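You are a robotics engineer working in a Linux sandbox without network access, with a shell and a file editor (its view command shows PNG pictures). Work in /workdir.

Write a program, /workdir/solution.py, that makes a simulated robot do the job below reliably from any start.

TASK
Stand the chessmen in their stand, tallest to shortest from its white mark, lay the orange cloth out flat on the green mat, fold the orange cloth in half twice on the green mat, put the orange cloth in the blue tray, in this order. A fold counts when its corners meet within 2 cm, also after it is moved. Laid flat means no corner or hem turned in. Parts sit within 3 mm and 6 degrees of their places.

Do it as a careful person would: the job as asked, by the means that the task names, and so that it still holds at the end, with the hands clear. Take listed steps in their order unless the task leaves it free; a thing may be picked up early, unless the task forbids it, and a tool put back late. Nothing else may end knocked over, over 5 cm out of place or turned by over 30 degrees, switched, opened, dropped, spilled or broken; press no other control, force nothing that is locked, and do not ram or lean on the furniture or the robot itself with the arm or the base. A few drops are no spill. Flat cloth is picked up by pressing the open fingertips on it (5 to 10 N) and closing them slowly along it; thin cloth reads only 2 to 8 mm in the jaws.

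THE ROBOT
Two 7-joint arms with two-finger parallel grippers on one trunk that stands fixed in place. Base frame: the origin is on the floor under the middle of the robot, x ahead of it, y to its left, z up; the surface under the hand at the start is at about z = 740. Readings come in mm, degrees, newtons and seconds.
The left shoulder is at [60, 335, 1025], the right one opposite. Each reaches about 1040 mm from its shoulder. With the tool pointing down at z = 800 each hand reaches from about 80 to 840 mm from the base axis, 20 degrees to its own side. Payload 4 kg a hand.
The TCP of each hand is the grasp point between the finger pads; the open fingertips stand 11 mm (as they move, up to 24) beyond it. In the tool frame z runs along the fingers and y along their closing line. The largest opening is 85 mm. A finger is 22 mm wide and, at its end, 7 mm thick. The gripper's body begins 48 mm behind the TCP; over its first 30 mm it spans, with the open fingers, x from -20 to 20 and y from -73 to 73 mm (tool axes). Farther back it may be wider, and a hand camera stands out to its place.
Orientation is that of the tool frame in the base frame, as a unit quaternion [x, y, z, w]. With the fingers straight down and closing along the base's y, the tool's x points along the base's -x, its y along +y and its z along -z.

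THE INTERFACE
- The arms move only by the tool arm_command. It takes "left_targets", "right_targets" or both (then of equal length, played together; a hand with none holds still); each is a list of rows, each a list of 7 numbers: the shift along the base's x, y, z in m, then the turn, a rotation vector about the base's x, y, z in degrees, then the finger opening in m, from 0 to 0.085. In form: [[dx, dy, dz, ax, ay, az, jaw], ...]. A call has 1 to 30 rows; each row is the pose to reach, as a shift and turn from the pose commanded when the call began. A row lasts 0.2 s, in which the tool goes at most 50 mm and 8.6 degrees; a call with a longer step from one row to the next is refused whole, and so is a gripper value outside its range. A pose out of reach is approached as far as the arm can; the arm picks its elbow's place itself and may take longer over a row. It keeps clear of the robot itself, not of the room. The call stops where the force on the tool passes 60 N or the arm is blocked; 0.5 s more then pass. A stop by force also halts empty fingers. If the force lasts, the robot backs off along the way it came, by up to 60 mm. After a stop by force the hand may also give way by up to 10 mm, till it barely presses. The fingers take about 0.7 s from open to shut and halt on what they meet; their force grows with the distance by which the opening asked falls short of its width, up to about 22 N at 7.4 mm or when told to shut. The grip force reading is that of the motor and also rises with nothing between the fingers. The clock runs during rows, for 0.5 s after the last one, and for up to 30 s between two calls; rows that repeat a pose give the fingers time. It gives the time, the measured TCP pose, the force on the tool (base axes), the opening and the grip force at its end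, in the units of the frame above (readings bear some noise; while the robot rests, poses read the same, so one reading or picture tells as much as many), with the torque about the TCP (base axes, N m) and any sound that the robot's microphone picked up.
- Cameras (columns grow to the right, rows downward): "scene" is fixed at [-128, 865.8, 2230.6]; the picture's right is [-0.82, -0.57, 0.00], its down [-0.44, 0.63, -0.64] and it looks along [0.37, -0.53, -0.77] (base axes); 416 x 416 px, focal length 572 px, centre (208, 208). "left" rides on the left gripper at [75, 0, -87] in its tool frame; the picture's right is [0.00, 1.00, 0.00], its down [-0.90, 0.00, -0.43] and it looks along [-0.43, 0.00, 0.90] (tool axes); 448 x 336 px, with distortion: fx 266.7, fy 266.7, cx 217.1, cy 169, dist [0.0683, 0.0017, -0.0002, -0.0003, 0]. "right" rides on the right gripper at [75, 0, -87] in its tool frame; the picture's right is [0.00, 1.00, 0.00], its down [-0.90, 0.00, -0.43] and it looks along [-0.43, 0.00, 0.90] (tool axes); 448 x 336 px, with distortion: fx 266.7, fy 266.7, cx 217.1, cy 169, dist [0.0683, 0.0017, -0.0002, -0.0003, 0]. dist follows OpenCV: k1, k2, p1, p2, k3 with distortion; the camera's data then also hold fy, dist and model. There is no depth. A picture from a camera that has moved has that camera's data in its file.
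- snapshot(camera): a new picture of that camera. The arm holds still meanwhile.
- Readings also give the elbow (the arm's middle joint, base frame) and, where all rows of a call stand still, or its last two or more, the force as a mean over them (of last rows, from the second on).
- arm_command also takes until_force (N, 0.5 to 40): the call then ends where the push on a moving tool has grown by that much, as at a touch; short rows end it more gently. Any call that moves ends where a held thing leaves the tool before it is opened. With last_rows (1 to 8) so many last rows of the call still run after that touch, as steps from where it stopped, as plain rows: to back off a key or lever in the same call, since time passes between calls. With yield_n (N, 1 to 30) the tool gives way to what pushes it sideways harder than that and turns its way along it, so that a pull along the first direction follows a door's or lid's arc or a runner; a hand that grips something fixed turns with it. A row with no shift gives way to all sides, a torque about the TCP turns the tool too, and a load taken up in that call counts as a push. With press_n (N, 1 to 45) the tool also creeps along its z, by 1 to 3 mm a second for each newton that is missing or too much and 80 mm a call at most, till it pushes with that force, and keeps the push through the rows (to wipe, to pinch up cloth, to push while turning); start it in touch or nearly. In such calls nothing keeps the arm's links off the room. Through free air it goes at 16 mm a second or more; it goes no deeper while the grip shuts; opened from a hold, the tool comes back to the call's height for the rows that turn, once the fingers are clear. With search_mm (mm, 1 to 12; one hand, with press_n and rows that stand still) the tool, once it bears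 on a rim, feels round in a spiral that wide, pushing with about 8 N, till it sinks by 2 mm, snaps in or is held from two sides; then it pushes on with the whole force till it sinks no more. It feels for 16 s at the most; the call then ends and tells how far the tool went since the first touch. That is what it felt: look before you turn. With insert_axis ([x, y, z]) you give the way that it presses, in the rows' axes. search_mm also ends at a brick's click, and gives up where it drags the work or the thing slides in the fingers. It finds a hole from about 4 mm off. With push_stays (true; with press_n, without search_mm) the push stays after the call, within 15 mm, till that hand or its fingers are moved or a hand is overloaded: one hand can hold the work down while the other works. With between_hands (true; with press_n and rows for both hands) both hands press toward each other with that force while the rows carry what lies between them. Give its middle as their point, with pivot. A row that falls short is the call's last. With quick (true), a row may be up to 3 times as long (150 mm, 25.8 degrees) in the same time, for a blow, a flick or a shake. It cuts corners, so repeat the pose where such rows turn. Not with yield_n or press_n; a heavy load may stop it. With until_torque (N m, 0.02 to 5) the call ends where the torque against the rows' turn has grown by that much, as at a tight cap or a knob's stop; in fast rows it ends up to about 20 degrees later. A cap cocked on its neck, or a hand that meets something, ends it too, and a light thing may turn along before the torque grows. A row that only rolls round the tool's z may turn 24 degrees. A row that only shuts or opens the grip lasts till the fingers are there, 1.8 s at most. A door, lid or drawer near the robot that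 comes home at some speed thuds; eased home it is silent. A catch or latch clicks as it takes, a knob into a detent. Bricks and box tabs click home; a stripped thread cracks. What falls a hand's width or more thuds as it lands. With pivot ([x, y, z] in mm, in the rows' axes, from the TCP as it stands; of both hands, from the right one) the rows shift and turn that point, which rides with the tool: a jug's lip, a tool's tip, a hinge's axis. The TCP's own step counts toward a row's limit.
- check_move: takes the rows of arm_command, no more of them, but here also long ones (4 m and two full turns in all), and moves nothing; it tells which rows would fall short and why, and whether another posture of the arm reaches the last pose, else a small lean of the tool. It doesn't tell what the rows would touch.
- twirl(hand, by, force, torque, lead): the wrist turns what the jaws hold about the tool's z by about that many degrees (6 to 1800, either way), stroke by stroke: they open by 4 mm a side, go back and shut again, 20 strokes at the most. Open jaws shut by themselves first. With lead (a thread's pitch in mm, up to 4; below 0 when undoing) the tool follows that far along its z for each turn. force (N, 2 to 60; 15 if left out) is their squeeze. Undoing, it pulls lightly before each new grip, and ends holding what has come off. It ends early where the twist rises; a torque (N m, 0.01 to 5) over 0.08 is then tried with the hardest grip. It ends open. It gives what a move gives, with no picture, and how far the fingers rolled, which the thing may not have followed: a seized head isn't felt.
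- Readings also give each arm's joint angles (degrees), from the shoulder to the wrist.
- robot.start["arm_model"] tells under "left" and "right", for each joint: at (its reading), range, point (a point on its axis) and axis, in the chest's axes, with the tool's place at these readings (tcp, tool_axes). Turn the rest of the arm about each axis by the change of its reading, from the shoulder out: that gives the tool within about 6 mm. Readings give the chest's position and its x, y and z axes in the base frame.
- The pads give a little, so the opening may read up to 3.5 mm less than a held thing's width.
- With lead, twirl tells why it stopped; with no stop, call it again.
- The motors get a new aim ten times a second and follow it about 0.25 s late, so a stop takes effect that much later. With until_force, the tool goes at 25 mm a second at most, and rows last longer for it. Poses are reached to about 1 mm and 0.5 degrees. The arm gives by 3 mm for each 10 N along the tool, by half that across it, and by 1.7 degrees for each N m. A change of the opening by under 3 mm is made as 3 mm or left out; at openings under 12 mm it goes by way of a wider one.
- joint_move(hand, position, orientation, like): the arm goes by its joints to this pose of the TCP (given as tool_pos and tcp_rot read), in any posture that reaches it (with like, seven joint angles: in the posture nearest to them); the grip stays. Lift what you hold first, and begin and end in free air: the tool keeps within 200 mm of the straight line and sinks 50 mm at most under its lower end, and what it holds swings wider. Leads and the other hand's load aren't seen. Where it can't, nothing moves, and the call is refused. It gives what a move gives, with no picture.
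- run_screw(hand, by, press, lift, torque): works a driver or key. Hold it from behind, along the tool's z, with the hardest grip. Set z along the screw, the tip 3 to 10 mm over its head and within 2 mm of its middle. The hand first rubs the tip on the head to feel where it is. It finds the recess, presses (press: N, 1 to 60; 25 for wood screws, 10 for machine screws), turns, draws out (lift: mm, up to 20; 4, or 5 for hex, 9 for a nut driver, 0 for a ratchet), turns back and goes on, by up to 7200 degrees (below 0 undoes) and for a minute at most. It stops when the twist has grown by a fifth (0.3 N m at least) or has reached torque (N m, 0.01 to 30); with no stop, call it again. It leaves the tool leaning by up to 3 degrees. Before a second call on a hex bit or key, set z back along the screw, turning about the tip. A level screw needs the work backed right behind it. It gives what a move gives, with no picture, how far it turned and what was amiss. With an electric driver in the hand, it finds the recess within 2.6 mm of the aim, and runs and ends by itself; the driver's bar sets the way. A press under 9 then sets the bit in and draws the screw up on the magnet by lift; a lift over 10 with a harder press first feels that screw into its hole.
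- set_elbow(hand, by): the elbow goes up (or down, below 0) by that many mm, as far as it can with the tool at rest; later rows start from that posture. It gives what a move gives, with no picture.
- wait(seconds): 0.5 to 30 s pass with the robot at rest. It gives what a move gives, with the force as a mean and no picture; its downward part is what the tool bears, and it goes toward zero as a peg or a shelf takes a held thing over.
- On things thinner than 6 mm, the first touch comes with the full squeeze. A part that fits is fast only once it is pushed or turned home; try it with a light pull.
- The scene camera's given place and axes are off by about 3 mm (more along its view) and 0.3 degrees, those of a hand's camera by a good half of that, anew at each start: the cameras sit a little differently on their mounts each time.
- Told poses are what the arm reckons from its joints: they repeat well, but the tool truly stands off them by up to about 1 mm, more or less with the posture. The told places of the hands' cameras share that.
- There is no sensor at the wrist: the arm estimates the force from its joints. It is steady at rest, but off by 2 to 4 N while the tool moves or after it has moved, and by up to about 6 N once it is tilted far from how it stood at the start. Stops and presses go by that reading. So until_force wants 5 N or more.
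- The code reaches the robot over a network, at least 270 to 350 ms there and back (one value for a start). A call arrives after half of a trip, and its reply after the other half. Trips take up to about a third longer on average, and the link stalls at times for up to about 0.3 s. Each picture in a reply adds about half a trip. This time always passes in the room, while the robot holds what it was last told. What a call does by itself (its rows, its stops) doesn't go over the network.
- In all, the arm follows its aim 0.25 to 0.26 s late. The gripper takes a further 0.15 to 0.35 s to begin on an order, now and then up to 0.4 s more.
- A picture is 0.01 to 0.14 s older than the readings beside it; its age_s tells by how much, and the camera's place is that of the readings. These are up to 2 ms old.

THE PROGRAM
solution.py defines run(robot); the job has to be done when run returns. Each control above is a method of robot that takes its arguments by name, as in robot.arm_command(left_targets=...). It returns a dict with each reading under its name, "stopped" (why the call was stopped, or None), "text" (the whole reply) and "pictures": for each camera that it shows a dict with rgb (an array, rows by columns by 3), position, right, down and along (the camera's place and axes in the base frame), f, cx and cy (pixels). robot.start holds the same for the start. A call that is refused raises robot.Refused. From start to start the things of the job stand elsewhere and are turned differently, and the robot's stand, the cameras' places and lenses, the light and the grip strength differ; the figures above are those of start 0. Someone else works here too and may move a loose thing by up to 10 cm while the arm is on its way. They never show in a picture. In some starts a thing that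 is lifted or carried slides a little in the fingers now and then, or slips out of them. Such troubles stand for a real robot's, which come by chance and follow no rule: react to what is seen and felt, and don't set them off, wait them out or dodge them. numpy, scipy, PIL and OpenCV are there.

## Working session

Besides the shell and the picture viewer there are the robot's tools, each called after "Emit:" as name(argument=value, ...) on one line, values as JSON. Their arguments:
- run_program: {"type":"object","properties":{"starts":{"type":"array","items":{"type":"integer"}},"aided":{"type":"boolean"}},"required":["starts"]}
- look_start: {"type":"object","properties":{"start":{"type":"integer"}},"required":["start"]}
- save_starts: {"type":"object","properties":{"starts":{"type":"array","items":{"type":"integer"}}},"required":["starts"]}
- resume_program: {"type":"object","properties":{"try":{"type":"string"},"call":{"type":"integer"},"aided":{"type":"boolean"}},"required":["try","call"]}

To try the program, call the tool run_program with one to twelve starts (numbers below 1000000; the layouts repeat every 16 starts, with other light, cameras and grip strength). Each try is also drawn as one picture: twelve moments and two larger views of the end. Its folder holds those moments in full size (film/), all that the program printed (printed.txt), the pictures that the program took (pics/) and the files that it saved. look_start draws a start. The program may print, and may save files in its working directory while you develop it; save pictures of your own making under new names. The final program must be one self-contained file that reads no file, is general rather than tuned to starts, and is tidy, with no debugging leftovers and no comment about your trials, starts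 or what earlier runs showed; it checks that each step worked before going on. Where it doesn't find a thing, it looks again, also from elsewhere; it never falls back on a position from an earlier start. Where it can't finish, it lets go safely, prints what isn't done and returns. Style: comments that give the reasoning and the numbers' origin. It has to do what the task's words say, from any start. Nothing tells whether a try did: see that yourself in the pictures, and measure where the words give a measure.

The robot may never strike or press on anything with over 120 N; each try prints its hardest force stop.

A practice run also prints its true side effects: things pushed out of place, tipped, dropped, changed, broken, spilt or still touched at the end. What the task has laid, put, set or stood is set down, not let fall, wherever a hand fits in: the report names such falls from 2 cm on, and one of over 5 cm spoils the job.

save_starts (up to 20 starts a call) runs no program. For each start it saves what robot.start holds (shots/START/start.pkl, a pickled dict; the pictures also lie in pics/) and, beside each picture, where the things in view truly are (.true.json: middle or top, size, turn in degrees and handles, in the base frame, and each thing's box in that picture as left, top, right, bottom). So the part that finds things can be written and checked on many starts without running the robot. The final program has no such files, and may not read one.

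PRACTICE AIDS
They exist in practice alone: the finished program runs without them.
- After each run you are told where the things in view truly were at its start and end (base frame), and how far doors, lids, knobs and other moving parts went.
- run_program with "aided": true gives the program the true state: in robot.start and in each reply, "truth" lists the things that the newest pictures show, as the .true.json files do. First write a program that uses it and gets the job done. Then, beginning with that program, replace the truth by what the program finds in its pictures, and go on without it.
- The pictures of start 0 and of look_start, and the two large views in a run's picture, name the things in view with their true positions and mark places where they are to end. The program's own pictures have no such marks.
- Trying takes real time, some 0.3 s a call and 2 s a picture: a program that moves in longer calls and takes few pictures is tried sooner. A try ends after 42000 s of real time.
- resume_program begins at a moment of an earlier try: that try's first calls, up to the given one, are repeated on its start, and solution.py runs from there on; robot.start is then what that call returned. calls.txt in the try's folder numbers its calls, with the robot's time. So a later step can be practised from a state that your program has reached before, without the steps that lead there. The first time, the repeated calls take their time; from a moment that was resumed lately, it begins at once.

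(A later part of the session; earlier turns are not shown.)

```bash
cd /workdir && cat dev/parts/20_camera.py dev/parts/25_room.py dev/parts/40_station.py
```

```text
# ---- Pictures

class Picture:
    """A hand camera's picture, white balanced, with the geometry that links its pixels to the base frame."""

    def __init__(self, shot, jaw, gains=(1.0, 1.0, 1.0)):
        self.rgb = np.asarray(shot["rgb"], np.float32) * np.float32(gains)
        self.position = np.array(shot["position"], float)
        self.axes = np.array([shot["right"], shot["down"], shot["along"]], float).T
        self.focus = np.array([shot["f"], shot.get("fy", shot["f"])], float)
        self.centre = np.array([shot["cx"], shot["cy"]], float)
        self.dist = np.array(shot.get("dist", np.zeros(5)), float)
        self.free = self.past_fingers(jaw)
        self.soft = cv2.GaussianBlur(self.rgb, (0, 0), 0.7)        # takes the grain out of colour ratios
        glare = ramp((self.soft / np.float32(gains))[..., :2].min(axis=-1), 228, 245)
        self.brass = np.maximum(brass(self.soft), glare)            # only brass mirrors the lamp so brightly

    def past_fingers(self, jaw):
        """1 where the gripper doesn't hide the view. The outline is the finger's, its links' and the body's."""
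        free = np.ones(self.rgb.shape[:2], np.uint8)
        tip, half = tip_length(jaw), jaw / 2
        for side in (-1, 1):
            finger = [(13, half - 2, tip + 3), (13, half + 11, tip + 3), (13, half - 2, tip - 40),
                      (15, half + 24, tip - 36)]
            links = [(15, half - 2, tip - 34), (21, half + 28, tip - 28), (21, 12, -55), (21, 75, -46), (21, 75, -55)]
            for part in (finger, links):
                points = np.array([(sign * x, side * y, z) for x, y, z in part for sign in (-1, 1)])
                outline = self.project((points - CAMERA_AT) @ CAMERA_AXES)
                cv2.fillConvexPoly(free, cv2.convexHull(np.round(outline).astype(np.int32)), 0)
        free[[0, -1], :], free[:, [0, -1]] = 0, 0
        return free.astype(np.float32)

    def project(self, local):
        depth = np.maximum(local[..., 2], 1e-3)
        x, y = np.clip(local[..., 0] / depth, -2.0, 2.0), np.clip(local[..., 1] / depth, -2.0, 2.0)
        k1, k2, p1, p2, k3 = self.dist
        r2 = np.minimum(x * x + y * y, 1.5)         # the lens model holds only as far as the picture goes
        radial = 1.0 + r2 * (k1 + r2 * (k2 + r2 * k3))
        bent = np.stack([x * radial + 2 * p1 * x * y + p2 * (r2 + 2 * x * x),
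                         y * radial + 2 * p2 * x * y + p1 * (r2 + 2 * y * y)], axis=-1)
        return np.where(local[..., 2:] > 1.0, bent * self.focus + self.centre, -1e4)

    def pixels(self, points):
        """Columns and rows of points (..., 3); far off the picture for those behind the camera."""
        return self.project((np.asarray(points, float) - self.position) @ self.axes)

    def rays(self, pixels):
        lens = np.array([[self.focus[0], 0, self.centre[0]], [0, self.focus[1], self.centre[1]], [0, 0, 1]])
        flat = cv2.undistortPoints(np.asarray(pixels, float).reshape(-1, 1, 2), lens, self.dist).reshape(-1, 2)
        return (np.column_stack([flat, np.ones(len(flat))]) @ self.axes.T).reshape(np.shape(pixels)[:-1] + (3,))

    def sample(self, points, *images):
        """Images of this picture's size, read at points (rows, columns, 3); 0 off the picture."""
        at = self.pixels(points).astype(np.float32)
        return [cv2.remap(np.asarray(image, np.float32), at, None, cv2.INTER_LINEAR) for image in images]


def white_balance(shots):
    """Gains that turn the bare table, the commonest near-grey in wide views, to a grey of 130."""
    colours = np.concatenate([cv2.blur(np.asarray(shot["rgb"], np.float32), (5, 5))[:190:3, ::3].reshape(-1, 3)
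                              for shot in shots]) + 1.0
    # The gripper and the floor are dark, and no colour cast is as green as the mat.
    colours = colours[(colours.min(axis=1) > 45) & (colours[:, 1] < 1.14 * colours[:, [0, 2]].max(axis=1))]
    tint = np.log(colours[:, [0, 2]] / colours[:, [1]])
    counts, reds, blues = np.histogram2d(*tint.T, bins=40, range=[[-0.4, 0.4]] * 2)
    red, blue = np.unravel_index(np.argmax(ndimage.gaussian_filter(counts, 1.0)), counts.shape)
    grey = np.abs(tint - [reds[red] + 0.01, blues[blue] + 0.01]).max(axis=1) < 0.05
    return 130.0 / np.median(colours[grey], axis=0)


def ramp(value, low, high):
    return np.clip((value - low) / (high - low), 0.0, 1.0)


# How much a white balanced colour is that of a thing, from 0 to 1. Each ramp lies midway between the thing's
# own ratio and its neighbours'; the 12 added below keeps the grain of dark places out.

def brass(rgb):
    r, g, b = np.moveaxis(rgb, -1, 0)
    return ramp((np.minimum(r, g) - b) / (np.maximum(r, g) + 12), 0.13, 0.33)


def walnut(rgb):
    r, g, b = np.moveaxis(rgb, -1, 0)
    return ramp((r - g) / (r + 12), 0.04, 0.14) * (1 - ramp(r, 125, 160)) * (1 - ramp((g - b) / (r + 12), 0.22, 0.32))


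def green(rgb):
    r, g, b = np.moveaxis(rgb, -1, 0)
    return ramp((g - np.maximum(r, b)) / (g + 12), 0.08, 0.2) * (1 - ramp(r, 90, 110))


def blue(rgb):
    r, g, b = np.moveaxis(rgb, -1, 0)
    return ramp((b - np.maximum(r, g)) / (b + 12), 0.12, 0.26)


def orange(rgb):
    r, g, b = np.moveaxis(rgb, -1, 0)
    return ramp((r - g) / (r + 12), 0.27, 0.4) * ramp((r - b) / (r + 12), 0.45, 0.6)


class Grid:
    """A map of the table seen from above; its rows go along x and its columns along y."""

    def __init__(self, low, high, step):
        self.low, self.step = np.array(low, float), float(step)
        self.xy = np.moveaxis(np.mgrid[low[0]:high[0]:step, low[1]:high[1]:step], 0, -1).astype(float)

    def at(self, z):
        return np.concatenate([self.xy, np.full(self.xy.shape[:2] + (1,), float(z))], axis=-1)

    def place(self, cells):
        return self.low + np.asarray(cells, float) * self.step

    def mean(self, pictures, colour, z):
        """That colour's share at the height z, over the pictures that see each place."""
        total, seen = 0.0, 1e-3
        for picture in pictures:
            share, free = picture.sample(self.at(z), colour(picture.soft), picture.free)
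            total, seen = total + share * free, seen + free
        return np.float32(total / seen)


def climb(score, start, steps, halvings=3):
    """The values near start with the best score, and that score: steps along each, halved when none helps."""
    best, steps = np.array(start, float), np.array(steps, float)
    top = score(best)
    for _ in range(halvings + 1):
        for _ in range(12):
            tried = [best + sign * step for step in np.diag(steps) for sign in (-1, 1)]
            scores = [score(values) for values in tried]
            if max(scores) <= top:
                break
            best, top = tried[int(np.argmax(scores))], max(scores)
        steps /= 2
    return best, top


class Frame:
    """A middle and a turn on the table."""

    def __init__(self, middle, turn):
        self.middle, self.turn = np.array(middle, float), float(turn)

    def out(self, local):
        """From the frame's axes to the base frame; a height stays as it is."""
        local, u = np.asarray(local, float), toward(self.turn)
        xy = self.middle + local[..., :1] * u + local[..., 1:2] * across(u)
        return np.concatenate([xy, local[..., 2:]], axis=-1)

    def within(self, xy):
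        u = toward(self.turn)
        return (np.asarray(xy, float)[..., :2] - self.middle) @ np.array([u, across(u)]).T


def find_rectangle(share, grid, size, turns):
    """Where a map best shows a rectangle of that size with nothing alike around it, and how well (up to 1)."""
    half = math.ceil((norm(size) / 2 + 30) / grid.step)
    offsets = np.moveaxis(np.mgrid[-half:half + 1, -half:half + 1], 0, -1) * grid.step
    best = (None, -1.0)
    for turn in turns:
        beyond = (np.abs(Frame((0, 0), turn).within(offsets)) - np.array(size) / 2).max(axis=-1)
        inner, outer = 1 - ramp(beyond, -4, 1), ramp(beyond, -1, 4) * (beyond < 16)
        match = cv2.filter2D(share, -1, np.float32(inner / inner.sum() - outer / outer.sum()),
                             borderType=cv2.BORDER_CONSTANT)
        cell = np.unravel_index(np.argmax(match), match.shape)
        if match[cell] > best[1]:
            best = (Frame(grid.place(cell), turn), float(match[cell]))
    return best


# ---- What else is on the table

MAT_SIZE, MAT_TOP = 356.0, TABLE + 4.0
LEAFLET_WIDTH, LEAFLET_HEIGHT, LEAFLET_SLOPE = 420.0, 265.0, 70.0


def paper(rgb):
    r, g, b = np.moveaxis(rgb, -1, 0)
    return ramp((r - b) / (r + 12), 0.025, 0.055) * ramp(b, 100, 120)       # cream: warmer than the table


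def find_flat(pictures, colour, z, size):
    """The frame of a square thing of that colour and size, its first axis within 45 degrees of x; or None."""
    grid = Grid(*WORK_AREA, 6.0)
    rough, match = find_rectangle(grid.mean(pictures, colour, z), grid, (size, size), np.arange(-45.0, 45.0, 3.0))
    if match < 0.45:
        return None
    ways = np.repeat([toward(angle) for angle in (0, 90, 180, 270)], 20, axis=0)
    edges = ways * size / 2 + ways[:, ::-1] * np.tile(np.linspace(-0.42, 0.42, 20), 4)[:, None] * size
    sides = np.array([np.column_stack([edges + ways * gap, np.full(len(edges), z)]) for gap in (-3.0, 3.0)])
    shares = [colour(picture.soft) for picture in pictures]

    def contrast(values):
        read = [p.sample(Frame(values[:2], values[2]).out(sides), share, p.free) for p, share in zip(pictures, shares)]
        return sum(((share[0] - share[1]) * free.min(axis=0)).sum() for share, free in read)

    found, _ = climb(contrast, (*rough.middle, rough.turn), (4.0, 4.0, 1.6))
    return Frame(found[:2], found[2])


def largest(mask):
    labels, count = ndimage.label(mask)
    return labels == 1 + np.argmax(np.bincount(labels.ravel(), minlength=2)[1:])


def find_leaflet(pictures):
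    """The middle of the leaflet's foot, with the first axis pointing away from the robot; or None.
    The foot is a line as long as the leaflet is wide, with paper behind it and none in front."""
    grid = Grid(*WORK_AREA, 4.0)
    sheet, best = grid.mean(pictures, paper, TABLE), (None, 0.15)
    offsets = np.moveaxis(np.mgrid[-56:57, -56:57], 0, -1) * grid.step
    for turn in range(-30, 31, 2):
        ahead, along = np.moveaxis(Frame((0, 0), turn).within(offsets), -1, 0)
        behind, before = [(np.abs(ahead - middle) <= half) & (np.abs(along) < LEAFLET_WIDTH / 2)
                          for middle, half in ((10, 5), (-22, 25))]
        match = cv2.filter2D(sheet, -1, np.float32(behind / behind.sum() - before / before.sum()),
                             borderType=cv2.BORDER_CONSTANT)
        cell = np.unravel_index(np.argmax(match), match.shape)
        if match[cell] > best[1]:
            best = (Frame(grid.place(cell), turn), match[cell])
    return best[0]


def leaflet_points(leaflet):
    if leaflet is None:
        return np.zeros((0, 3))
    rise, along = np.meshgrid(np.arange(0.0, LEAFLET_HEIGHT + 1, 13.0), np.linspace(-0.52, 0.52, 30) * LEAFLET_WIDTH)
    return leaflet.out(np.stack([rise / math.tan(math.radians(LEAFLET_SLOPE)), along, TABLE + rise], -1).reshape(-1, 3))


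def clearance(pose, points):
    """The least gap between the hand and those points; below 0 where it would meet them."""
    if not len(points):
        return math.inf
    x, y, z = ((points - pose.p) @ pose.axes).T
    back, half = tip_length(pose.jaw) - z, pose.jaw / 2
    # Half widths of the fingers, their links, the gripper's body and the wrist, going back from the fingertips.
    steps = (0.0, 25.0, 45.0, 60.0, 100.0, 130.0)
    gripper = np.array([np.abs(x) - np.interp(back, steps, (11, 11, 20, 20, 38, 50)),
                        np.abs(y) - np.interp(back, steps, (half + 8, half + 14, half + 32, half + 45, 73, 50)), -back])
    camera = np.array([np.abs(x - 60.0) - 40.0, np.abs(y) - 35.0, np.abs(z + 100.0) - 30.0])
    return min(float((np.linalg.norm(np.maximum(box, 0.0), axis=0) + np.minimum(box.max(axis=0), 0.0)).min())
               for box in (gripper, camera))


# ---- The robot at its table

class LookAgain(Exception):
    """Things aren't as they were last seen."""


class Station(Arms):
    """The arms with their cameras, and what stays put around them: the mat and the leaflet."""
    POSTURE = [-30.0, 28.0, -55.0, 95.0, 25.0, 72.0, 115.0]        # elbow outward and up; both arms read alike
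    VIEWS = {"left": ((370, 300, 15), (580, 300, 15), (520, 150, 90), (520, 380, 90)),         # x, y, yaw
             "right": ((620, -300, -10), (560, -40, 0), (370, -60, 0), (370, -280, -10))}

    def __init__(self, robot):
        super().__init__(robot)
        self.gains, self.mat, self.leaflet = {}, None, None

    def shoot(self, hand):
        reply = self.robot.snapshot(camera=hand)
        self.read["truth"] = reply.get("truth", [])  # DEBUG
        return reply["pictures"][hand]

    def look(self, hand):
        return Picture(self.shoot(hand), self.width(hand), self.gains[hand])

    def survey(self, hand, turn=0, views=None):
        """Wide views from over the hand's side of the table; each further turn takes them from other places."""
        shift = toward(100.0 * turn) * min(turn, 2) * 25.0
        shots = []
        for x, y, yaw in views or self.VIEWS[hand]:
            xy = np.array([x, y]) + shift
            pose = Pose((*xy, 1060.0), np.clip(yaw, *yaw_range(hand, xy)), jaw=self.jaw[hand])
            self.move(hand, in_reach(hand, pose))
            shots.append(self.shoot(hand))
        if hand not in self.gains:
            self.gains[hand] = white_balance(shots)
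        return [Picture(shot, self.width(hand), self.gains[hand]) for shot in shots]

    def get_bearings(self):
        self.go_home(*HANDS)
        for turn in range(3):
            pictures = self.survey("right", turn)
            self.go_home("right")
            pictures += self.survey("left", turn)
            self.mat, self.leaflet = find_flat(pictures, green, MAT_TOP, MAT_SIZE), find_leaflet(pictures)
            LOG("mat", self.mat and (self.mat.middle, self.mat.turn), "leaflet", self.leaflet and (self.leaflet.middle, self.leaflet.turn))
            if self.mat is not None:
                return
        raise GiveUp("the green mat isn't in view")

    def past_mat(self, xy):
        """How far beyond the mat's edge that is; below 0 on the mat."""
        return np.abs(self.mat.within(xy)).max(axis=-1) - MAT_SIZE / 2

    def ground(self, xy):
        return np.where(self.past_mat(xy) < 0, MAT_TOP, TABLE)

    def on_leaflet(self, xy):
        """Whether a place lies behind the leaflet's foot, where its printed chessmen would seem to be."""
        if self.leaflet is None:
            return False
        ahead, along = self.leaflet.within(xy)
        return ahead > -6.0 and abs(along) < LEAFLET_WIDTH / 2 + ahead

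    def home(self, hand):
        return Pose((380.0, 420.0 * SIDE[hand], 1040.0), 50.0 * SIDE[hand], jaw=self.jaw[hand])

    def go_home(self, *hands):
        """Up and out of the way, in the posture that the yaw ranges count on."""
        for hand in hands:
            now, home = self.pose(hand), self.home(hand)
            if norm(now.p - home.p) < 5.0 and abs(now.yaw - home.yaw) < 5.0:
                continue
            if now.p[2] < 950:
                self.move(hand, in_reach(hand, now.but(p=(*now.p[:2], 960.0))))
            try:
                self.note(self.robot.joint_move(hand=hand, position=list(home.p), like=self.POSTURE,
                                                orientation=list(Rotation.from_matrix(home.axes).as_quat())))
            except self.robot.Refused as error:
                LOG("joint_move refused", error)
                self.move(hand, home)
```

```bash
cd /workdir && cat dev/parts/60_cloth_sight.py dev/parts/70_cloth_moves.py
```

```text
# ---- Seeing the cloth

CLOTH_SIDE = 295.0
HEM = 6.0                                   # from an edge to the middle of the dark stripe along it
SURE = 0.6                                  # a corner's least score: creases that cross reach about half


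class Corner:
    """A corner's tip, the ways of its two hems, how surely it is a corner, and whether nothing lies under it."""

    def __init__(self, tip, hems, score, free):
        self.tip, self.hems, self.score, self.free = tip, hems, score, free
        self.inward = unit(hems[0] + hems[1])

    def inside(self, depth):
        return self.tip + self.inward * depth


class ClothMap:
    """The cloth and its hem stripe from above, in cells of 1 mm, each from the picture that sees it best."""

    def __init__(self, pictures, low, high, z=MAT_TOP + 2.0):
        self.grid = Grid(low, high, 1.0)
        points = self.grid.at(z)
        layers = [picture.sample(points, picture.rgb, picture.free) for picture in pictures]
        merits = np.array([(free > 0.99) / np.linalg.norm(points - picture.position, axis=-1)
                           for picture, (_, free) in zip(pictures, layers)])
        self.seen = merits.max(axis=0) > 0
        rgb = np.take_along_axis(np.array([rgb for rgb, _ in layers]), merits.argmax(axis=0)[None, ..., None], 0)[0]
        rgb = cv2.GaussianBlur(rgb * self.seen[..., None], (0, 0), 0.9)
        self.rgb = rgb  # DEBUG
        self.cloth = ndimage.binary_opening((orange(rgb) > 0.5) & self.seen, iterations=2)
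        self.cloth &= largest(ndimage.binary_dilation(self.cloth, iterations=6))
        self.stripe = self.find_stripe(rgb)
        # The way the stripe runs, as a complex number of twice its angle, so that forward and back agree.
        slope = ndimage.gaussian_filter(self.stripe, 1.0, (1, 0)) + 1j * ndimage.gaussian_filter(self.stripe, 1.0, (0, 1))
        self.course = -ndimage.gaussian_filter(slope ** 2, 1.8) / (ndimage.gaussian_filter(abs(slope) ** 2, 1.8) + 1e-4)

    def find_stripe(self, rgb):
        """The stripe is a thin dip in green, of which cloth, mat and table have about as much. So is a crease, but
        that lies in a broad red glow, and is hardly redder than its sides. How much redder the stripe looks goes
        with the camera's sharpness."""
        disc = cv2.getStructuringElement(cv2.MORPH_ELLIPSE, (9, 9))
        red, green_part = np.log(rgb[..., 0] + 10.0), np.log(rgb[..., 1] + 10.0)
        dip = cv2.morphologyEx(green_part, cv2.MORPH_BLACKHAT, disc)
        hue = cv2.morphologyEx(green_part - red, cv2.MORPH_CLOSE, disc)
        glow, redder = np.median(hue[self.cloth]) - hue if self.cloth.any() else hue, hue - (green_part - red)
        lines = ramp(dip, 0.06, 0.2) * (1.0 - ramp(glow, 0.05, 0.14)) * ndimage.binary_erosion(self.cloth)
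        usual = np.percentile(redder[lines > 0.8], 70) if (lines > 0.8).any() else 0.0
        return lines * ramp(redder / max(usual, 0.09), 0.25, 0.55)

    def read(self, image, xy):
        """That map's values at those places; 0 off the map."""
        cells = np.round(np.moveaxis(np.asarray(xy) - self.grid.low, -1, 0))
        return ndimage.map_coordinates(np.float32(image), cells.reshape(2, -1), order=0).reshape(cells.shape[1:])

    @property
    def points(self):
        return self.grid.xy[self.cloth]

    @property
    def openness(self):
        return self.cloth.sum() / CLOTH_SIDE ** 2

    @property
    def cut_off(self):
        return (self.cloth & ~ndimage.binary_erosion(self.seen, iterations=4)).any()

    def along_stripe(self, xy, ways):
        """How much the stripe shows at those places, or 1 mm beside them, and runs those ways."""
        doubled = (ways[..., 0] + 1j * ways[..., 1]) ** 2
        agreement = self.read(self.course.real, xy) * doubled.real + self.read(self.course.imag, xy) * doubled.imag
        return self.read(cv2.dilate(np.float32(self.stripe), np.ones((3, 3))), xy) * ramp(agreement, 0.3, 0.7)

    def corners(self):
        """Places from which the stripe runs on in two ways about square to each other, and in no other."""
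        places = self.grid.xy[ndimage.binary_dilation(self.stripe > 0.4)]
        if not len(places):
            return []
        ways = np.array([toward(angle) for angle in range(0, 360, 10)])[:, None]
        rays = self.along_stripe(places[:, None, None] + ways * np.arange(5.0, 26.0, 2.0)[:, None], ways)
        arms = np.minimum(rays[..., :5].mean(axis=-1), rays[..., 5:].mean(axis=-1))
        behind = np.roll(rays[..., 1:5].mean(axis=-1), 18, axis=1)
        scores = np.array([(np.minimum(arms, np.roll(arms, -steps, 1)) - np.maximum(behind, np.roll(behind, -steps, 1)))
                           * (1.0 - 0.03 * (steps - 8.5) ** 2) for steps in range(6, 12)]).transpose(1, 0, 2)
        best, found = scores.max(axis=(1, 2)), []
        while best.max() > 0.3:
            # The scores have a flat top: take its middle.
            near = np.linalg.norm(places - places[np.argmax(best)], axis=1) < 10.0
            index, steps, first = np.nonzero(scores[near] > 0.93 * best.max())
            vertex = places[near][index].mean(axis=0)
            hems = [unit(ways[turn % 36, 0].sum(axis=0)) for turn in (first, first + steps + 6)]
            outer = [not self.read(self.cloth, vertex + np.outer((6, 12, 18), hem) + side * across(hem) * 12.0).any()
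                     for hem, side in zip(hems, (-1, 1))]
            # A hem that is folded over bends like a corner, but has its flap on one outer side.
            tip = vertex - unit(hems[0] + hems[1]) * HEM * math.sqrt(2)
            found.append(Corner(tip, hems, best.max() * (0.75, 0.5, 1.0)[sum(outer)], all(outer)))
            best[near] = 0.0
        return sorted(found, key=lambda corner: -corner.score)

    def outermost(self, inward):
        """The tip that sticks out most against that way; the map rounds it off by 2 mm."""
        depths = self.points @ inward
        return self.points[depths < depths.min() + 1.5].mean(axis=0) - inward * 2.0

    def top_corner(self, corner, within):
        """The top one's tip, of the corners that lie on each other about there.
        The stripes of lower layers can only show outside the top one's, so its stripes meet farthest in."""
        places = self.grid.xy[ndimage.binary_dilation(self.stripe > 0.4)]
        places = places[np.linalg.norm(places - corner.inside(15.0), axis=1) < within]
        ways = np.array([[[toward(heading(hem) + turn)] for turn in range(-30, 31, 6)] for hem in corner.hems])
        rays = self.along_stripe(places[:, None, None, None] + ways * np.arange(5.0, 30.0, 2.0)[:, None], ways)
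        arms = np.minimum(rays[..., :6].mean(axis=-1), rays[..., 6:].mean(axis=-1)).max(axis=-1)
        met = places[arms.min(axis=-1) > SURE]
        if not len(met):
            raise LookAgain("the top layer's corner doesn't show")
        vertex = met[np.linalg.norm(met - met[np.argmax(met @ corner.inward)], axis=1) < 7.0].mean(axis=0)
        return vertex - corner.inward * HEM * math.sqrt(2)


class Outline:
    """The cloth's rim, a point to each mm with the cloth on its left, and where it is a hem rather than a fold."""
    HOLD = 22.0                             # from a corner to where a hem is held: a finger's width

    def __init__(self, cloth):
        self.cloth = cloth
        rims, _ = cv2.findContours(np.uint8(cloth.cloth), cv2.RETR_EXTERNAL, cv2.CHAIN_APPROX_NONE)
        rim = ndimage.gaussian_filter1d(cloth.grid.place(max(rims, key=len)[:, 0, ::-1]), 2.0, axis=0, mode="wrap")
        run = np.cumsum(np.linalg.norm(rim - np.roll(rim, 1, axis=0), axis=1))
        self.points = np.column_stack([np.interp(np.arange(run[-1]), run, part, period=run[-1]) for part in rim.T])
        ways = ndimage.gaussian_filter1d(self.points, 5.0, axis=0, order=1, mode="wrap")
        self.ways = ways / (np.linalg.norm(ways, axis=1, keepdims=True) + 1e-9)
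        self.inward = self.ways[:, ::-1] * (-1.0, 1.0)
        self.corners = sorted((corner for corner in cloth.corners() if corner.free and corner.score > SURE),
                              key=lambda corner: heading(corner.tip - self.points.mean(axis=0)) % 360.0)
        self.to_corner = np.min([np.full(len(ways), np.inf)] + [np.linalg.norm(self.points - corner.tip, axis=1)
                                                                for corner in self.corners], axis=0)
        inside = self.points[:, None] + self.inward[:, None] * np.arange(2.0, 2 * HEM)[:, None]
        striped = cloth.along_stripe(inside, self.ways[:, None]).max(axis=1) > 0.3
        self.hem = ndimage.median_filter(striped | (self.to_corner < 16.0), 15, mode="wrap")

    @property
    def tips(self):
        return np.array([corner.tip for corner in self.corners])

    @property
    def sides(self):
        return np.linalg.norm(np.roll(self.tips, -1, axis=0) - self.tips, axis=1)

    def foothold(self, xy, margin):
        """The place nearest to xy that lies on the cloth, that far from its rim, or as far as it gets."""
        depth = ndimage.distance_transform_edt(self.cloth.cloth)
        inner = self.cloth.grid.xy[depth >= min(margin, depth.max())]
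        return inner[np.argmin(np.linalg.norm(inner - xy, axis=1))]

    def stretches(self, shortest):
        """(first point, last point, merit) for two hands to hold one hem by, the best one of each hem."""
        straight = (np.roll(self.ways, 5, axis=0) * np.roll(self.ways, -5, axis=0)).sum(axis=1) > 0.8
        holds = np.flatnonzero(ndimage.minimum_filter1d(self.hem & straight, 27, mode="wrap"))[::2]
        if not len(holds):
            return []
        # A stripe where the inner finger will stand is that of a second layer, which would be pinched along.
        under_finger = [self.points[holds] + self.inward[holds] * depth + self.ways[holds] * beside
                        for depth in range(16, 48, 2) for beside in (-6, 0, 6)]
        worth = (25.0 * (self.to_corner[holds] < self.HOLD + 10.0)
                 - 40.0 * ramp(self.cloth.read(self.cloth.stripe, under_finger).sum(axis=0), 1.5, 4.0))
        chords = self.points[holds][None] - self.points[holds][:, None]
        spans, runs = np.linalg.norm(chords, axis=-1) + 1e-6, (holds[None] - holds[:, None]) % len(self.hem)
        along = np.minimum((chords * self.ways[holds][None]).sum(axis=-1),
                           (chords * self.ways[holds][:, None]).sum(axis=-1)) / spans
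        gaps = np.cumsum(np.tile(~self.hem, 2))
        merits = spans + worth[None] + worth[:, None] - 0.8 * (gaps[holds[:, None] + runs] - gaps[holds[:, None]])
        merits[(spans < shortest) | (spans > CLOTH_SIDE - 25.0) | (runs > 1.15 * spans) | (along < 0.8)] = -np.inf
        found = []
        while merits.max() > 0:
            first, last = np.unravel_index(np.argmax(merits), merits.shape)
            found.append((holds[first], holds[last], merits[first, last]))
            merits[chords @ unit(chords[first, last]) > 0.7 * spans] = -np.inf
        return found


class Folded:
    """A folded cloth from above. Its frame is that of the rectangle round it, the first axis nearest to turn."""

    def __init__(self, cloth, turn):
        middle, _, angle = cv2.minAreaRect(np.float32(cloth.points))
        self.cloth, self.frame = cloth, Frame(middle, turn + wrap(angle - turn, 90.0))
        self.size = np.ptp(self.frame.within(cloth.points), axis=0)

    def corner(self, x, y):
        """The outline's corner that way (each 1 or -1)."""
        hems = [-x * toward(self.frame.turn), -y * across(toward(self.frame.turn))]
        return Corner(self.cloth.outermost(unit(sum(hems))), hems, 1.0, True)

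    def is_plain(self, size):
        """Whether it is a full rectangle of about that size (the creases bulge by 6 mm), with no hem lying across it."""
        cloth, depth = self.cloth, ndimage.distance_transform_edt(self.cloth.cloth)
        course = cloth.course * np.exp(-2j * math.radians(self.frame.turn))
        astray = (cloth.stripe > 0.5) & ((depth > 40.0) | (depth > 14.0) & (abs(course.imag) > 0.85 * abs(course.real)))
        LOG("plain", self.size, cloth.cloth.sum() / self.size.prod(), astray.sum())
        return abs(self.size - 6.0 - size).max() < 20.0 and cloth.cloth.sum() > 0.88 * self.size.prod() and astray.sum() < 90


# ---- Handling the cloth

TRAY_SIZE, TRAY_RIM = 200.0, TABLE + 25.0


def hand_points(pose):
    """Points on a hand's gripper, wrist and camera, for the other hand to keep clear of."""
    half, tip = pose.jaw / 2, tip_length(pose.jaw)
    rings = [(11, half + 8, tip), (20, half + 45, tip - 60), (38, 73, tip - 100), (50, 50, tip - 130), (50, 50, tip - 220)]
    points = [(x * u, y * v, z) for x, y, z in rings for u in (-1, 0, 1) for v in (-1, 0, 1)]
    points += [(x, y, z) for x in (60, 100) for y in (-35, 0, 35) for z in (-70, -130)]
    return pose.p + np.array(points) @ pose.axes.T


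class ClothWork:
    """The looks and moves that the three cloth steps share."""
    PINCH_JAW = 50.0
    SWEEP_JAW, SWEEP_GAIN = 45.0, 0.6
    ANY_WAY = {turn: abs(turn) / 90.0 for turn in range(-165, 181, 15)}
    HOVER = 95.0                            # fingertips over the mat: clear of a heap and of the chessmen

    def __init__(self, station, fixed):
        self.at, self.fixed = station, fixed            # fixed: points of the stand, the chessmen and the leaflet
        self.tray, self.farthest = None, 0.0            # farthest: the largest x at which cloth has lain

    # -- Looking

    def scan(self, hand, low, high):
        """Maps that part of the table in strips, each seen from near enough for the stripe to show."""
        low, high, pictures = np.array(low), np.array(high), []
        counts = np.ceil((high - low) / (155.0, 430.0))
        xs, ys = [a + (b - a) * (np.arange(count) + 0.5) / count for a, b, count in zip(low, high, counts)]
        now = self.at.pose(hand)
        if now.tips[2] < MAT_TOP + self.HOVER:
            self.go({hand: [in_reach(hand, now.with_tips(now.tips[:2], MAT_TOP + self.HOVER))]})
        for x in sorted(xs, key=lambda x: x * np.sign(xs.mean() - now.p[0])):
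            for y in ys:
                pose = Pose((x + 10.0, y, MAT_TOP + 200.0), np.clip(0.0, *yaw_range(hand, (x, y))))
                while strain(hand, pose) > 0 and pose.p[0] > x - 90.0:       # the view reaches on between the fingers
                    pose = pose.but(by=(-10.0, 0.0, 0.0))
                self.go({hand: [in_reach(hand, pose)]}, rest=1)
                pictures.append(self.at.look(hand))
        cloth = ClothMap(pictures, low - 40.0, high + 40.0)
        MAP(self, cloth, "scan", pictures)
        if cloth.openness < 0.05:
            raise LookAgain("the cloth isn't there")
        self.farthest = max(self.farthest, cloth.points[:, 0].max())
        return cloth

    def find_cloth(self, turn):
        """Finds the cloth and the tray in wide views, and maps the cloth from close by."""
        self.at.go_home("left")
        pictures = self.at.survey("right", turn)
        self.tray = find_flat(pictures, blue, TRAY_RIM - 5.0, TRAY_SIZE) or self.tray
        grid = Grid(*WORK_AREA, 6.0)
        found = grid.xy[largest(grid.mean(pictures, orange, MAT_TOP + 10.0) > 0.4)]
        if len(found) * grid.step ** 2 < 0.1 * CLOTH_SIDE ** 2:
            raise LookAgain("the cloth isn't in view")
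        return self.scan("right", found.min(axis=0) - 15.0, found.max(axis=0) + 15.0)

    def scan_mat(self):
        """Maps the mat. The hand on its side reaches farthest over it."""
        middle = self.at.mat.middle
        hand = "left" if middle[1] > 0 else "right"
        self.at.go_home(OTHER[hand])
        cloth = self.scan(hand, middle - 205.0, middle + 205.0)
        if cloth.cut_off:
            raise LookAgain("the cloth isn't all on the mat")
        return cloth

    # -- Moving

    def go(self, ways, **options):
        stopped = self.at.follow(ways, **options)
        STATE(self, "go", *ways)
        if stopped:
            raise LookAgain(stopped)

    def carry(self, ways, **options):
        """Moves hands that hold the cloth. So light a thing can leave the fingers without a stop."""
        self.go(ways, **options)
        if not all(self.holds(hand) for hand in ways):
            raise LookAgain("the cloth isn't in the fingers")

    def obstacles(self, other):
        points = [self.fixed, hand_points(other)]
        if self.tray is not None:
            rim = np.linspace(-0.5, 0.5, 15) * TRAY_SIZE
            points.append(self.tray.out([point for a in rim for b in rim[[0, -1]]
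                                         for point in ((a, b, TRAY_RIM), (b, a, TRAY_RIM))]))
        # Beyond the cloth and the mat, the room isn't known to be free.
        limit = max(self.farthest, self.at.mat.middle[0] + MAT_SIZE) + 5.0
        points.append(np.moveaxis(np.mgrid[limit:limit + 1, -700:700:30, TABLE:TABLE + 200:30], 0, -1).reshape(-1, 3))
        return np.concatenate(points)

    def is_free(self, xy):
        """Whether the table is known to be bare around that place."""
        points = self.obstacles(self.at.home("left"))
        return self.at.mat.within(xy)[0] > -MAT_SIZE / 2 - 20.0 and np.linalg.norm(points[:, :2] - xy, axis=1).min() > 35.0

    def plan_touch(self, hand, xy, camera_way, jaw, turns, other=None, lean=(0.0, 0.0)):
        """A pose with both fingertips on that place, the camera about that way, and how awkward it is.
        turns: {degrees by which the hand may be turned from that: what that costs}."""
        low, high = yaw_range(hand, xy)
        obstacles, plans = self.obstacles(other or self.at.pose(OTHER[hand])), [(None, math.inf)]
        obstacles = obstacles[np.linalg.norm(obstacles[:, :2] - xy, axis=1) < 260.0]
        for turn, cost in turns.items():
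            yaw = low + (heading(camera_way) - 180.0 + turn - low) % 360.0
            if yaw <= high and cost < min(cost for _, cost in plans):
                pose = Pose((0, 0, 0), yaw, lean, jaw).with_tips(xy, self.at.ground(xy))
                pose = in_reach(hand, pose, True, 35)
                tight = 10.0 - min(clearance(pose, obstacles), clearance(pose.but(by=UP * 60.0), obstacles))
                plans.append((pose, cost + norm(pose.lean) / 10.0 + max(strain(hand, pose), 0.0) + max(tight, 0.0)))
        return min(plans, key=lambda plan: plan[1])

    def plan_hem_hold(self, hand, place, inward, camera_way, lean, other):
        """As plan_touch, for a ridge along the hem: one finger stands 10 mm outside it, the other 40 mm inside."""
        along = across(inward) * np.sign(across(inward) @ camera_way)
        pose, cost = self.plan_touch(hand, place + inward * 15.0, along, self.PINCH_JAW, {0: 0.0}, other, -along * lean)
        outer, inner = self.at.ground(place + np.outer((-14.0, 44.0), inward))
        return pose, cost + (1.0 if outer < inner else 6.0 if outer > inner else 0.0)     # the mat's edge is a step

    def hover(self, poses):
        ways = {}
        for hand, pose in poses.items():
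            now = self.at.pose(hand)
            ways[hand] = [in_reach(hand, now.with_tips(now.tips[:2], max(now.tips[2], MAT_TOP + self.HOVER))),
                          in_reach(hand, pose.with_tips(pose.tips[:2], MAT_TOP + self.HOVER))]
        self.go(ways, rest=1)

    def press(self, poses, force):
        """Sets the fingertips on the cloth."""
        self.go({hand: [pose.but(by=UP * 2.5)] for hand, pose in poses.items()}, step=18.0)
        self.at.shift({hand: [(0, 0, 0, pose.jaw)] * 3 for hand, pose in poses.items()}, press_n=force)
        STATE(self, "press", *poses)

    def pinch(self, poses, inward=None):
        """Shuts the pressed fingers step by step, which gathers a ridge of the top layer, and lifts that a little.
        The last step is long, as the jaws reopen for one under 12 mm. Quite flat cloth may not buckle the first time,
        and a single layer (1 mm) in the jaws is a mere tip, which won't bear the cloth.
        With inward, the hands go that way meanwhile, so that the inner fingers don't draw the cloth out of place."""
        for _ in range(3):
            self.press(poses, 7.0)
            if inward is None:
                self.at.shift({hand: [(0, 0, 0, jaw) for jaw in (40.0, 28.0, 14.0, 0.0, 0.0, 0.0)] for hand in poses},
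                              press_n=7.0)
            else:
                first, jaws = self.SWEEP_JAW, [*np.arange(self.SWEEP_JAW - 3.0, 11.0, -3.0), *[0.0] * 5]
                self.at.shift({hand: [(*inward * (first - jaw) * self.SWEEP_GAIN, tip_length(jaw) - tip_length(first), jaw)
                                      for jaw in jaws] for hand in poses})
            STATE(self, "pinch", *poses)
            ahead = np.zeros(2) if inward is None else inward * 0.6
            self.at.shift({hand: [(*ahead * z, z, 0.0) for z in (3.0, 3.0, 8.0, 16.0, 28.0)] for hand in poses})
            STATE(self, "lifted", *poses)
            poses = {hand: pose for hand, pose in poses.items() if self.at.width(hand) < 1.4}
            if not poses:
                return
            LOG("MISSED", list(poses))
            self.go({hand: [pose.but(by=UP * 30.0)] for hand, pose in poses.items()}, rest=3)
        raise LookAgain("the fingers took no cloth")

    def holds(self, hand):
        return self.at.jaw[hand] == 0.0 and self.at.width(hand) > 1.0

    def rise(self, *hands):
        poses = {hand: self.at.pose(hand) for hand in hands}
        self.go({hand: [in_reach(hand, pose.with_tips(pose.tips[:2], max(pose.tips[2], MAT_TOP + self.HOVER)))]
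                 for hand, pose in poses.items()})

    def slide(self, hand, place, shift=np.zeros(2)):
        """Presses the top layer down there and draws it along: the pads grip it better than what lies under it.
        The hand turns as little as there is room for."""
        pose, cost = self.plan_touch(hand, place, toward(self.at.pose(hand).yaw + 180.0), 14.0, self.ANY_WAY)
        LOG("slide", hand, place, shift, cost)
        if cost > 15.0:
            raise LookAgain("there is no room for the hand")
        self.hover({hand: pose})
        self.press({hand: pose}, 4.0)
        count = max(math.ceil(norm(shift) / 5.0), 1)
        self.at.shift({hand: [(*shift * min(row / count, 1.0), 0.0, 14.0) for row in range(1, count + 3)]}, press_n=4.0)
        STATE(self, "drawn", hand)
        self.rise(hand)

    def let_go(self, way, on=45.0):
        """Opens the hands while they go on that way: the ridges fall forward and unfold, clear of the rear fingers."""
        hands = [hand for hand in HANDS if self.at.jaw[hand] == 0.0]
        self.at.shift({hand: [(*way * 20.0, 0.0, 45.0)] * 2 + [(*way * on, z, 45.0) for z in (10.0, 30.0, 60.0, 90.0)]
                       for hand in hands})
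        STATE(self, "let go", *hands)

    def carrying(self, hand, xy, height, yaw, lean=(0.0, 0.0)):
        """The shut hand with its fingertips so high over the mat."""
        pose = Pose((0, 0, 0), np.clip(yaw, *yaw_range(hand, xy)), lean, 0.0)
        return in_reach(hand, pose.with_tips(xy, MAT_TOP + height))

    def put_down(self):
        """Lays on the mat what a hand still holds, and lets go."""
        for hand in HANDS:
            if self.holds(hand):
                now, xy = self.at.pose(hand), self.at.mat.out((60.0, 60.0 * SIDE[hand]))
                if now.tips[2] > MAT_TOP + 50.0:
                    self.at.move(hand, self.carrying(hand, xy, 30.0, now.yaw))
            self.at.shift({hand: [(0, 0, 0, self.PINCH_JAW)] * 3})
            self.at.go_home(hand)


class Curtain:
    """The cloth between both hands. turn is the way from the right hand to the left one; both lean outward."""

    def __init__(self, work, lean):
        self.work, self.at, self.lean = work, work.at, lean
        self.middle, self.span, self.turn = self.measure()
        # The ridges in the fingers are to run along the line between the hands.
        self.twists = {hand: 180.0 * round((self.at.pose(hand).yaw - self.turn) / 180.0) for hand in HANDS}

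    def measure(self):
        left, right = (self.at.pose(hand).tips[:2] for hand in HANDS)
        return (left + right) / 2, norm(left - right), 90.0 + wrap(heading(left - right) - 90.0)

    def ways(self, stations):
        """stations: (middle, height of the fingertips, turn)"""
        return {hand: [self.work.carrying(hand, middle + SIDE[hand] * toward(turn) * self.span / 2, height,
                                          turn + self.twists[hand], SIDE[hand] * toward(turn) * self.lean)
                       for middle, height, turn in stations] for hand in HANDS}

    def carry(self, stations, **options):
        self.work.carry(self.ways(stations), **options)

    def hang(self, middle, turn, widest):
        """Lifts the cloth clear of the mat before it goes far, and moves the hands apart till it is taut."""
        self.carry([(self.middle + (middle - self.middle) * part, height, self.turn + (turn - self.turn) * part)
                    for part, height in ((0.0, 90.0), (0.15, 200.0), (0.6, CLOTH_SIDE), (1.0, CLOTH_SIDE))], rest=2)
        self.span = max(widest, self.span + 4.0)
        taut = self.at.follow(self.ways([(middle, CLOTH_SIDE, turn)]), step=2.5, until_force=6.0)
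        STATE(self.work, "taut", *HANDS)
        self.span = self.measure()[1] - (3.0 if taut else 0.0)
```

```bash
cd /workdir && cat dev/parts/80_spread.py
```

```text
# ---- Step 2: laying the cloth out

class Spreading:
    """Opens the cloth in three lays, each of which bares what the next one holds. Drawn by a corner, it lies as a
    kite. Hung from that corner and a point beside the kite's tail, it lies doubled askew, so that a whole hem sticks
    out. Hung from that hem, it is a plain curtain."""
    INSET = 32.0                            # from a corner's tip to where both fingers just stand on the cloth
    ASKEW = {turn: abs(turn) / 15.0 for turn in (0, 15, -15, 30, -30, 45, -45)}     # from square across a corner
    EITHER_WAY = {**ASKEW, **{turn + 180: cost + 0.5 for turn, cost in ASKEW.items()}}

    def __init__(self, work):
        self.work, self.at = work, work.at

    def plan_corner(self, corner):
        return self.work.plan_touch("right", corner.inside(self.INSET), corner.inward, self.work.PINCH_JAW,
                                    self.EITHER_WAY)

    def choose_corner(self, cloth):
        """The surest corner in reach, else a point of the rim that sticks out."""
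        holds, points = cloth.corners()[:6], cloth.points
        for angle in range(0, 360, 30):
            reach = (points - points.mean(axis=0)) @ toward(angle)
            tip = points[reach > reach.max() - 3.0].mean(axis=0)
            inward = heading(points[np.linalg.norm(points - tip, axis=1) < 70.0].mean(axis=0) - tip)
            holds.append(Corner(tip, [toward(inward - 45.0), toward(inward + 45.0)], 0.15 + reach.max() / 1000, False))
        return max(holds, key=lambda hold: hold.score - self.plan_corner(hold)[1] / 15.0)

    def part_layers(self, corner):
        """A pinch takes all the corners that lie on each other. So the top one is first drawn off the others."""
        shift = -corner.inward * 55.0
        if not self.work.is_free(corner.tip + shift):
            return corner
        self.work.slide("right", corner.inside(28.0), shift)
        return Corner(corner.tip + shift, corner.hems, corner.score, True)

    def take(self, corner):
        """Pinches a corner with the right hand, where a close look finds it."""
        work = self.work
        for _ in range(2):
            pose, cost = self.plan_corner(corner)
            if cost > 12.0:
                raise LookAgain("there is no room at the corner")
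            work.hover({"right": pose})
            close = ClothMap([self.at.look("right")], corner.tip - 90.0, corner.tip + 90.0)
            MAP(work, close, "close")
            if not close.read(close.cloth, corner.inside(self.INSET) + [(0, 0), (6, 6), (-6, -6)]).any():
                raise LookAgain("the cloth isn't where it was")
            alike = [other for other in close.corners() if other.score > SURE
                     and norm(other.tip - corner.tip) < 35.0 and other.inward @ corner.inward > 0.7]
            alike.sort(key=lambda other: norm(other.tip - corner.tip))
            moved, corner = (norm(alike[0].tip - corner.tip), alike[0]) if alike else (0.0, corner)
            if moved < 15.0:
                break
        pose, _ = self.plan_corner(corner)
        work.hover({"right": pose})
        work.pinch({"right": pose})
        return corner

    def kite(self, corner):
        """Lifts the cloth by that corner and draws it along the mat's diagonal. Gives the outline of the kite,
        which the right hand still holds."""
        work, mat = self.work, self.at.mat
        corner = self.take(corner)
        now = self.at.pose("right")
        yaw = -225.0 if toward(now.yaw) @ corner.inward > 0 else -45.0       # either way the cloth trails straight
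        start, end = mat.out([(-130.0, 130.0), (165.0, -165.0)])
        # 400 mm is the cloth's diagonal, less what the fingers hold.
        rise = [work.carrying("right", now.tips[:2], height, now.yaw) for height in (100.0, 200.0, 300.0, 400.0)]
        work.carry({"right": rise + [work.carrying("right", start, 400.0, yaw)]}, rest=3)
        work.carry({"right": [work.carrying("right", start + (end - start) * part, 360.0 - 325.0 * part, yaw)
                              for part in (0.0, 0.33, 0.66, 1.0)]}, step=30.0)
        LOG("kite")
        return Outline(work.scan("left", mat.middle - (175.0, 205.0), mat.middle + (130.0, 205.0)))

    def open_up(self, cloth, layered):
        """The first two lays. A short kite wasn't held by a corner, but its tail is one: it gets a second go."""
        self.at.go_home("left")
        corner = self.choose_corner(cloth)
        kite = self.kite(self.part_layers(corner) if layered else corner)
        held = self.at.pose("right").tips[:2]
        if kite.corners and np.linalg.norm(kite.points - held, axis=1).max() < 290.0:
            self.at.go_home("left")
            self.work.let_go(np.zeros(2))
            kite = self.kite(max(kite.corners, key=lambda corner: norm(corner.tip - held)))
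        self.double(kite)

    def double(self, kite):
        """Takes the kite's hem up to 135 mm from its tail too, and lays it so that the bared hem faces the robot."""
        work, mat, held = self.work, self.at.mat, self.at.pose("right").tips[:2]
        tail, plans = np.argmax(np.linalg.norm(kite.points - held, axis=1)), []
        # A hold on the near side leaves the smaller part on top, where it shows.
        for side, cost in ((1, 0.0), (-1, 1.5)):
            shown = kite.hem[(tail + side * np.arange(135)) % len(kite.hem)].sum()
            place = kite.points[(tail + side * max(shown, 100)) % len(kite.hem)]
            way = unit(held - place)
            pose, awkward = work.plan_touch("left", kite.foothold(place + way * self.INSET, 22.0), way, work.PINCH_JAW,
                                            self.ASKEW)
            plans.append((cost + awkward + (135 - shown) / 20.0, pose))
        cost, pose = min(plans, key=lambda plan: plan[0])
        LOG("double", [plan[0] for plan in plans])
        if cost > 20.0:
            raise LookAgain("there is no room beside the right hand")
        work.hover({"left": pose})
        work.pinch({"left": pose})
        # Turned by 25 degrees, the doubled cloth keeps off the tray and the stand. It hangs about 220 mm deep.
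        lane, curtain = Frame(mat.out((55.0, -25.0)), mat.turn + 25.0), Curtain(work, 8.0)
        curtain.hang(lane.out((-190.0, 0.0)), lane.turn + 90.0, 320.0)
        curtain.carry([(lane.out((x, 0.0)), height, lane.turn + 90.0) for x, height in
                       ((-240.0, 270.0), (-235.0, 245.0), (-165.0, 180.0), (-80.0, 100.0), (-20.0, 30.0), (0.0, 8.0))],
                      step=30.0, rest=1)
        work.let_go(toward(lane.turn), 30.0)

    def plan_hem(self, outline):
        """The best hem for both hands, or None: their poses and lean, the way to lay it (1 is away from the robot),
        and which of them are at a corner. Under 150 mm apart, the hands' cameras would meet."""
        work, best = self.work, (170.0, None)
        for first, last, merit in outline.stretches(150.0):
            for way, ends in ((1.0, (first, last)), (-1.0, (last, first))):
                line = outline.points[ends[0]] - outline.points[ends[1]]
                lean, turn = max(215.0 - norm(line), 0.0) / 3.5, abs(wrap(heading(line) - 90.0))
                if turn > 100.0:
                    continue
                poses, worth = {}, merit - turn / 6.0 + 8.0 * way
                for hand, end in zip(HANDS, ends):
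                    place, inward = outline.points[end], outline.inward[end]
                    poses[hand], cost = work.plan_hem_hold(hand, place, inward, -SIDE[hand] * line, lean,
                                                           poses.get("left") or self.at.home("right"))
                    worth -= 8.0 * cost
                LOG("   hem", outline.points[list(ends)], merit, worth)
                if worth > best[0]:
                    best = (worth, (poses, lean, way, outline.to_corner[list(ends)] < outline.HOLD + 10.0))
        return best[1]

    def lay(self, poses, lean, way, at_corner):
        """Lays the cloth with its other face up: then the pinched hem ends on top and springs open, not underneath."""
        work, mat = self.work, self.at.mat
        work.hover(poses)
        work.pinch(poses)
        curtain, full = Curtain(work, lean), CLOTH_SIDE - 2 * Outline.HOLD
        # A little to the near right of the mat's middle, the folds have more room beside the leaflet and the stand.
        lane = Frame(mat.out((-7.0, -7.0)), mat.turn + 90.0 - 90.0 * way)
        aside = (full - curtain.span) / 2 * (int(at_corner[0]) - int(at_corner[1]))
        curtain.hang(lane.out((-180.0, aside * way)), mat.turn + 90.0, min(curtain.span + 60.0, full + 3.0))
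        LOG("lay", way > 0, curtain.span, at_corner)
        # 250 to 270 mm hang below the fingers. The lower hem brushes the mat first, which turns it back, not under.
        curtain.carry([(lane.out((x, aside * way)), height, mat.turn + 90.0) for x, height in
                       ((-180.0, 280.0), (-100.0, 215.0), (-6.0, 135.0), (78.0, 35.0), (100.0, 6.0))], step=30.0, rest=1)
        work.let_go(toward(lane.turn))

    def is_flat(self, outline, slack=0.0):
        """Every side has its full length and shows its stripe all along, and the mat shows all around."""
        return (len(outline.corners) == 4 and (~outline.hem).sum() <= 3 * slack and outline.cloth.openness > 0.955 - slack / 400
                and outline.sides.min() > CLOTH_SIDE - 7.0 - slack and self.at.past_mat(outline.points).max() < -8.0)

    def smooth(self, outline):
        """Corners that were pinched stay curled up: presses them down, drawing them outward a little."""
        for hand, corners in zip(HANDS, (outline.corners[:2], outline.corners[2:])):
            self.at.go_home(OTHER[hand])
            for corner in corners:
                self.work.slide(hand, corner.inside(24.0), -corner.inward * 5.0)

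    def run(self):
        """Gives the flat cloth's outline."""
        cloth, smoothed, poor_lays = None, False, 0
        for turn in range(20):
            try:
                cloth = cloth or self.work.find_cloth(turn)
                outline = Outline(cloth)
                LOG("OUTLINE", cloth.openness, outline.corners and outline.sides, (~outline.hem).sum())
                if smoothed and self.is_flat(outline):
                    return outline
                # Hem lays that leave the cloth half shut have held two layers.
                poor_lays *= cloth.openness < 0.6
                smoothed = not smoothed and self.is_flat(outline, 10.0)
                hem = not smoothed and poor_lays < 2 and self.plan_hem(outline)
                if smoothed:
                    self.smooth(outline)
                elif hem:
                    poor_lays += 1
                    self.lay(*hem)
                else:
                    layered, poor_lays = poor_lays >= 2, 0
                    self.open_up(cloth, layered)
                cloth = self.work.scan_mat()
            except LookAgain as why:
                LOG("LOOK AGAIN", why)
                self.work.put_down()
                cloth = None
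        raise GiveUp("the cloth doesn't lie flat on the mat")
```

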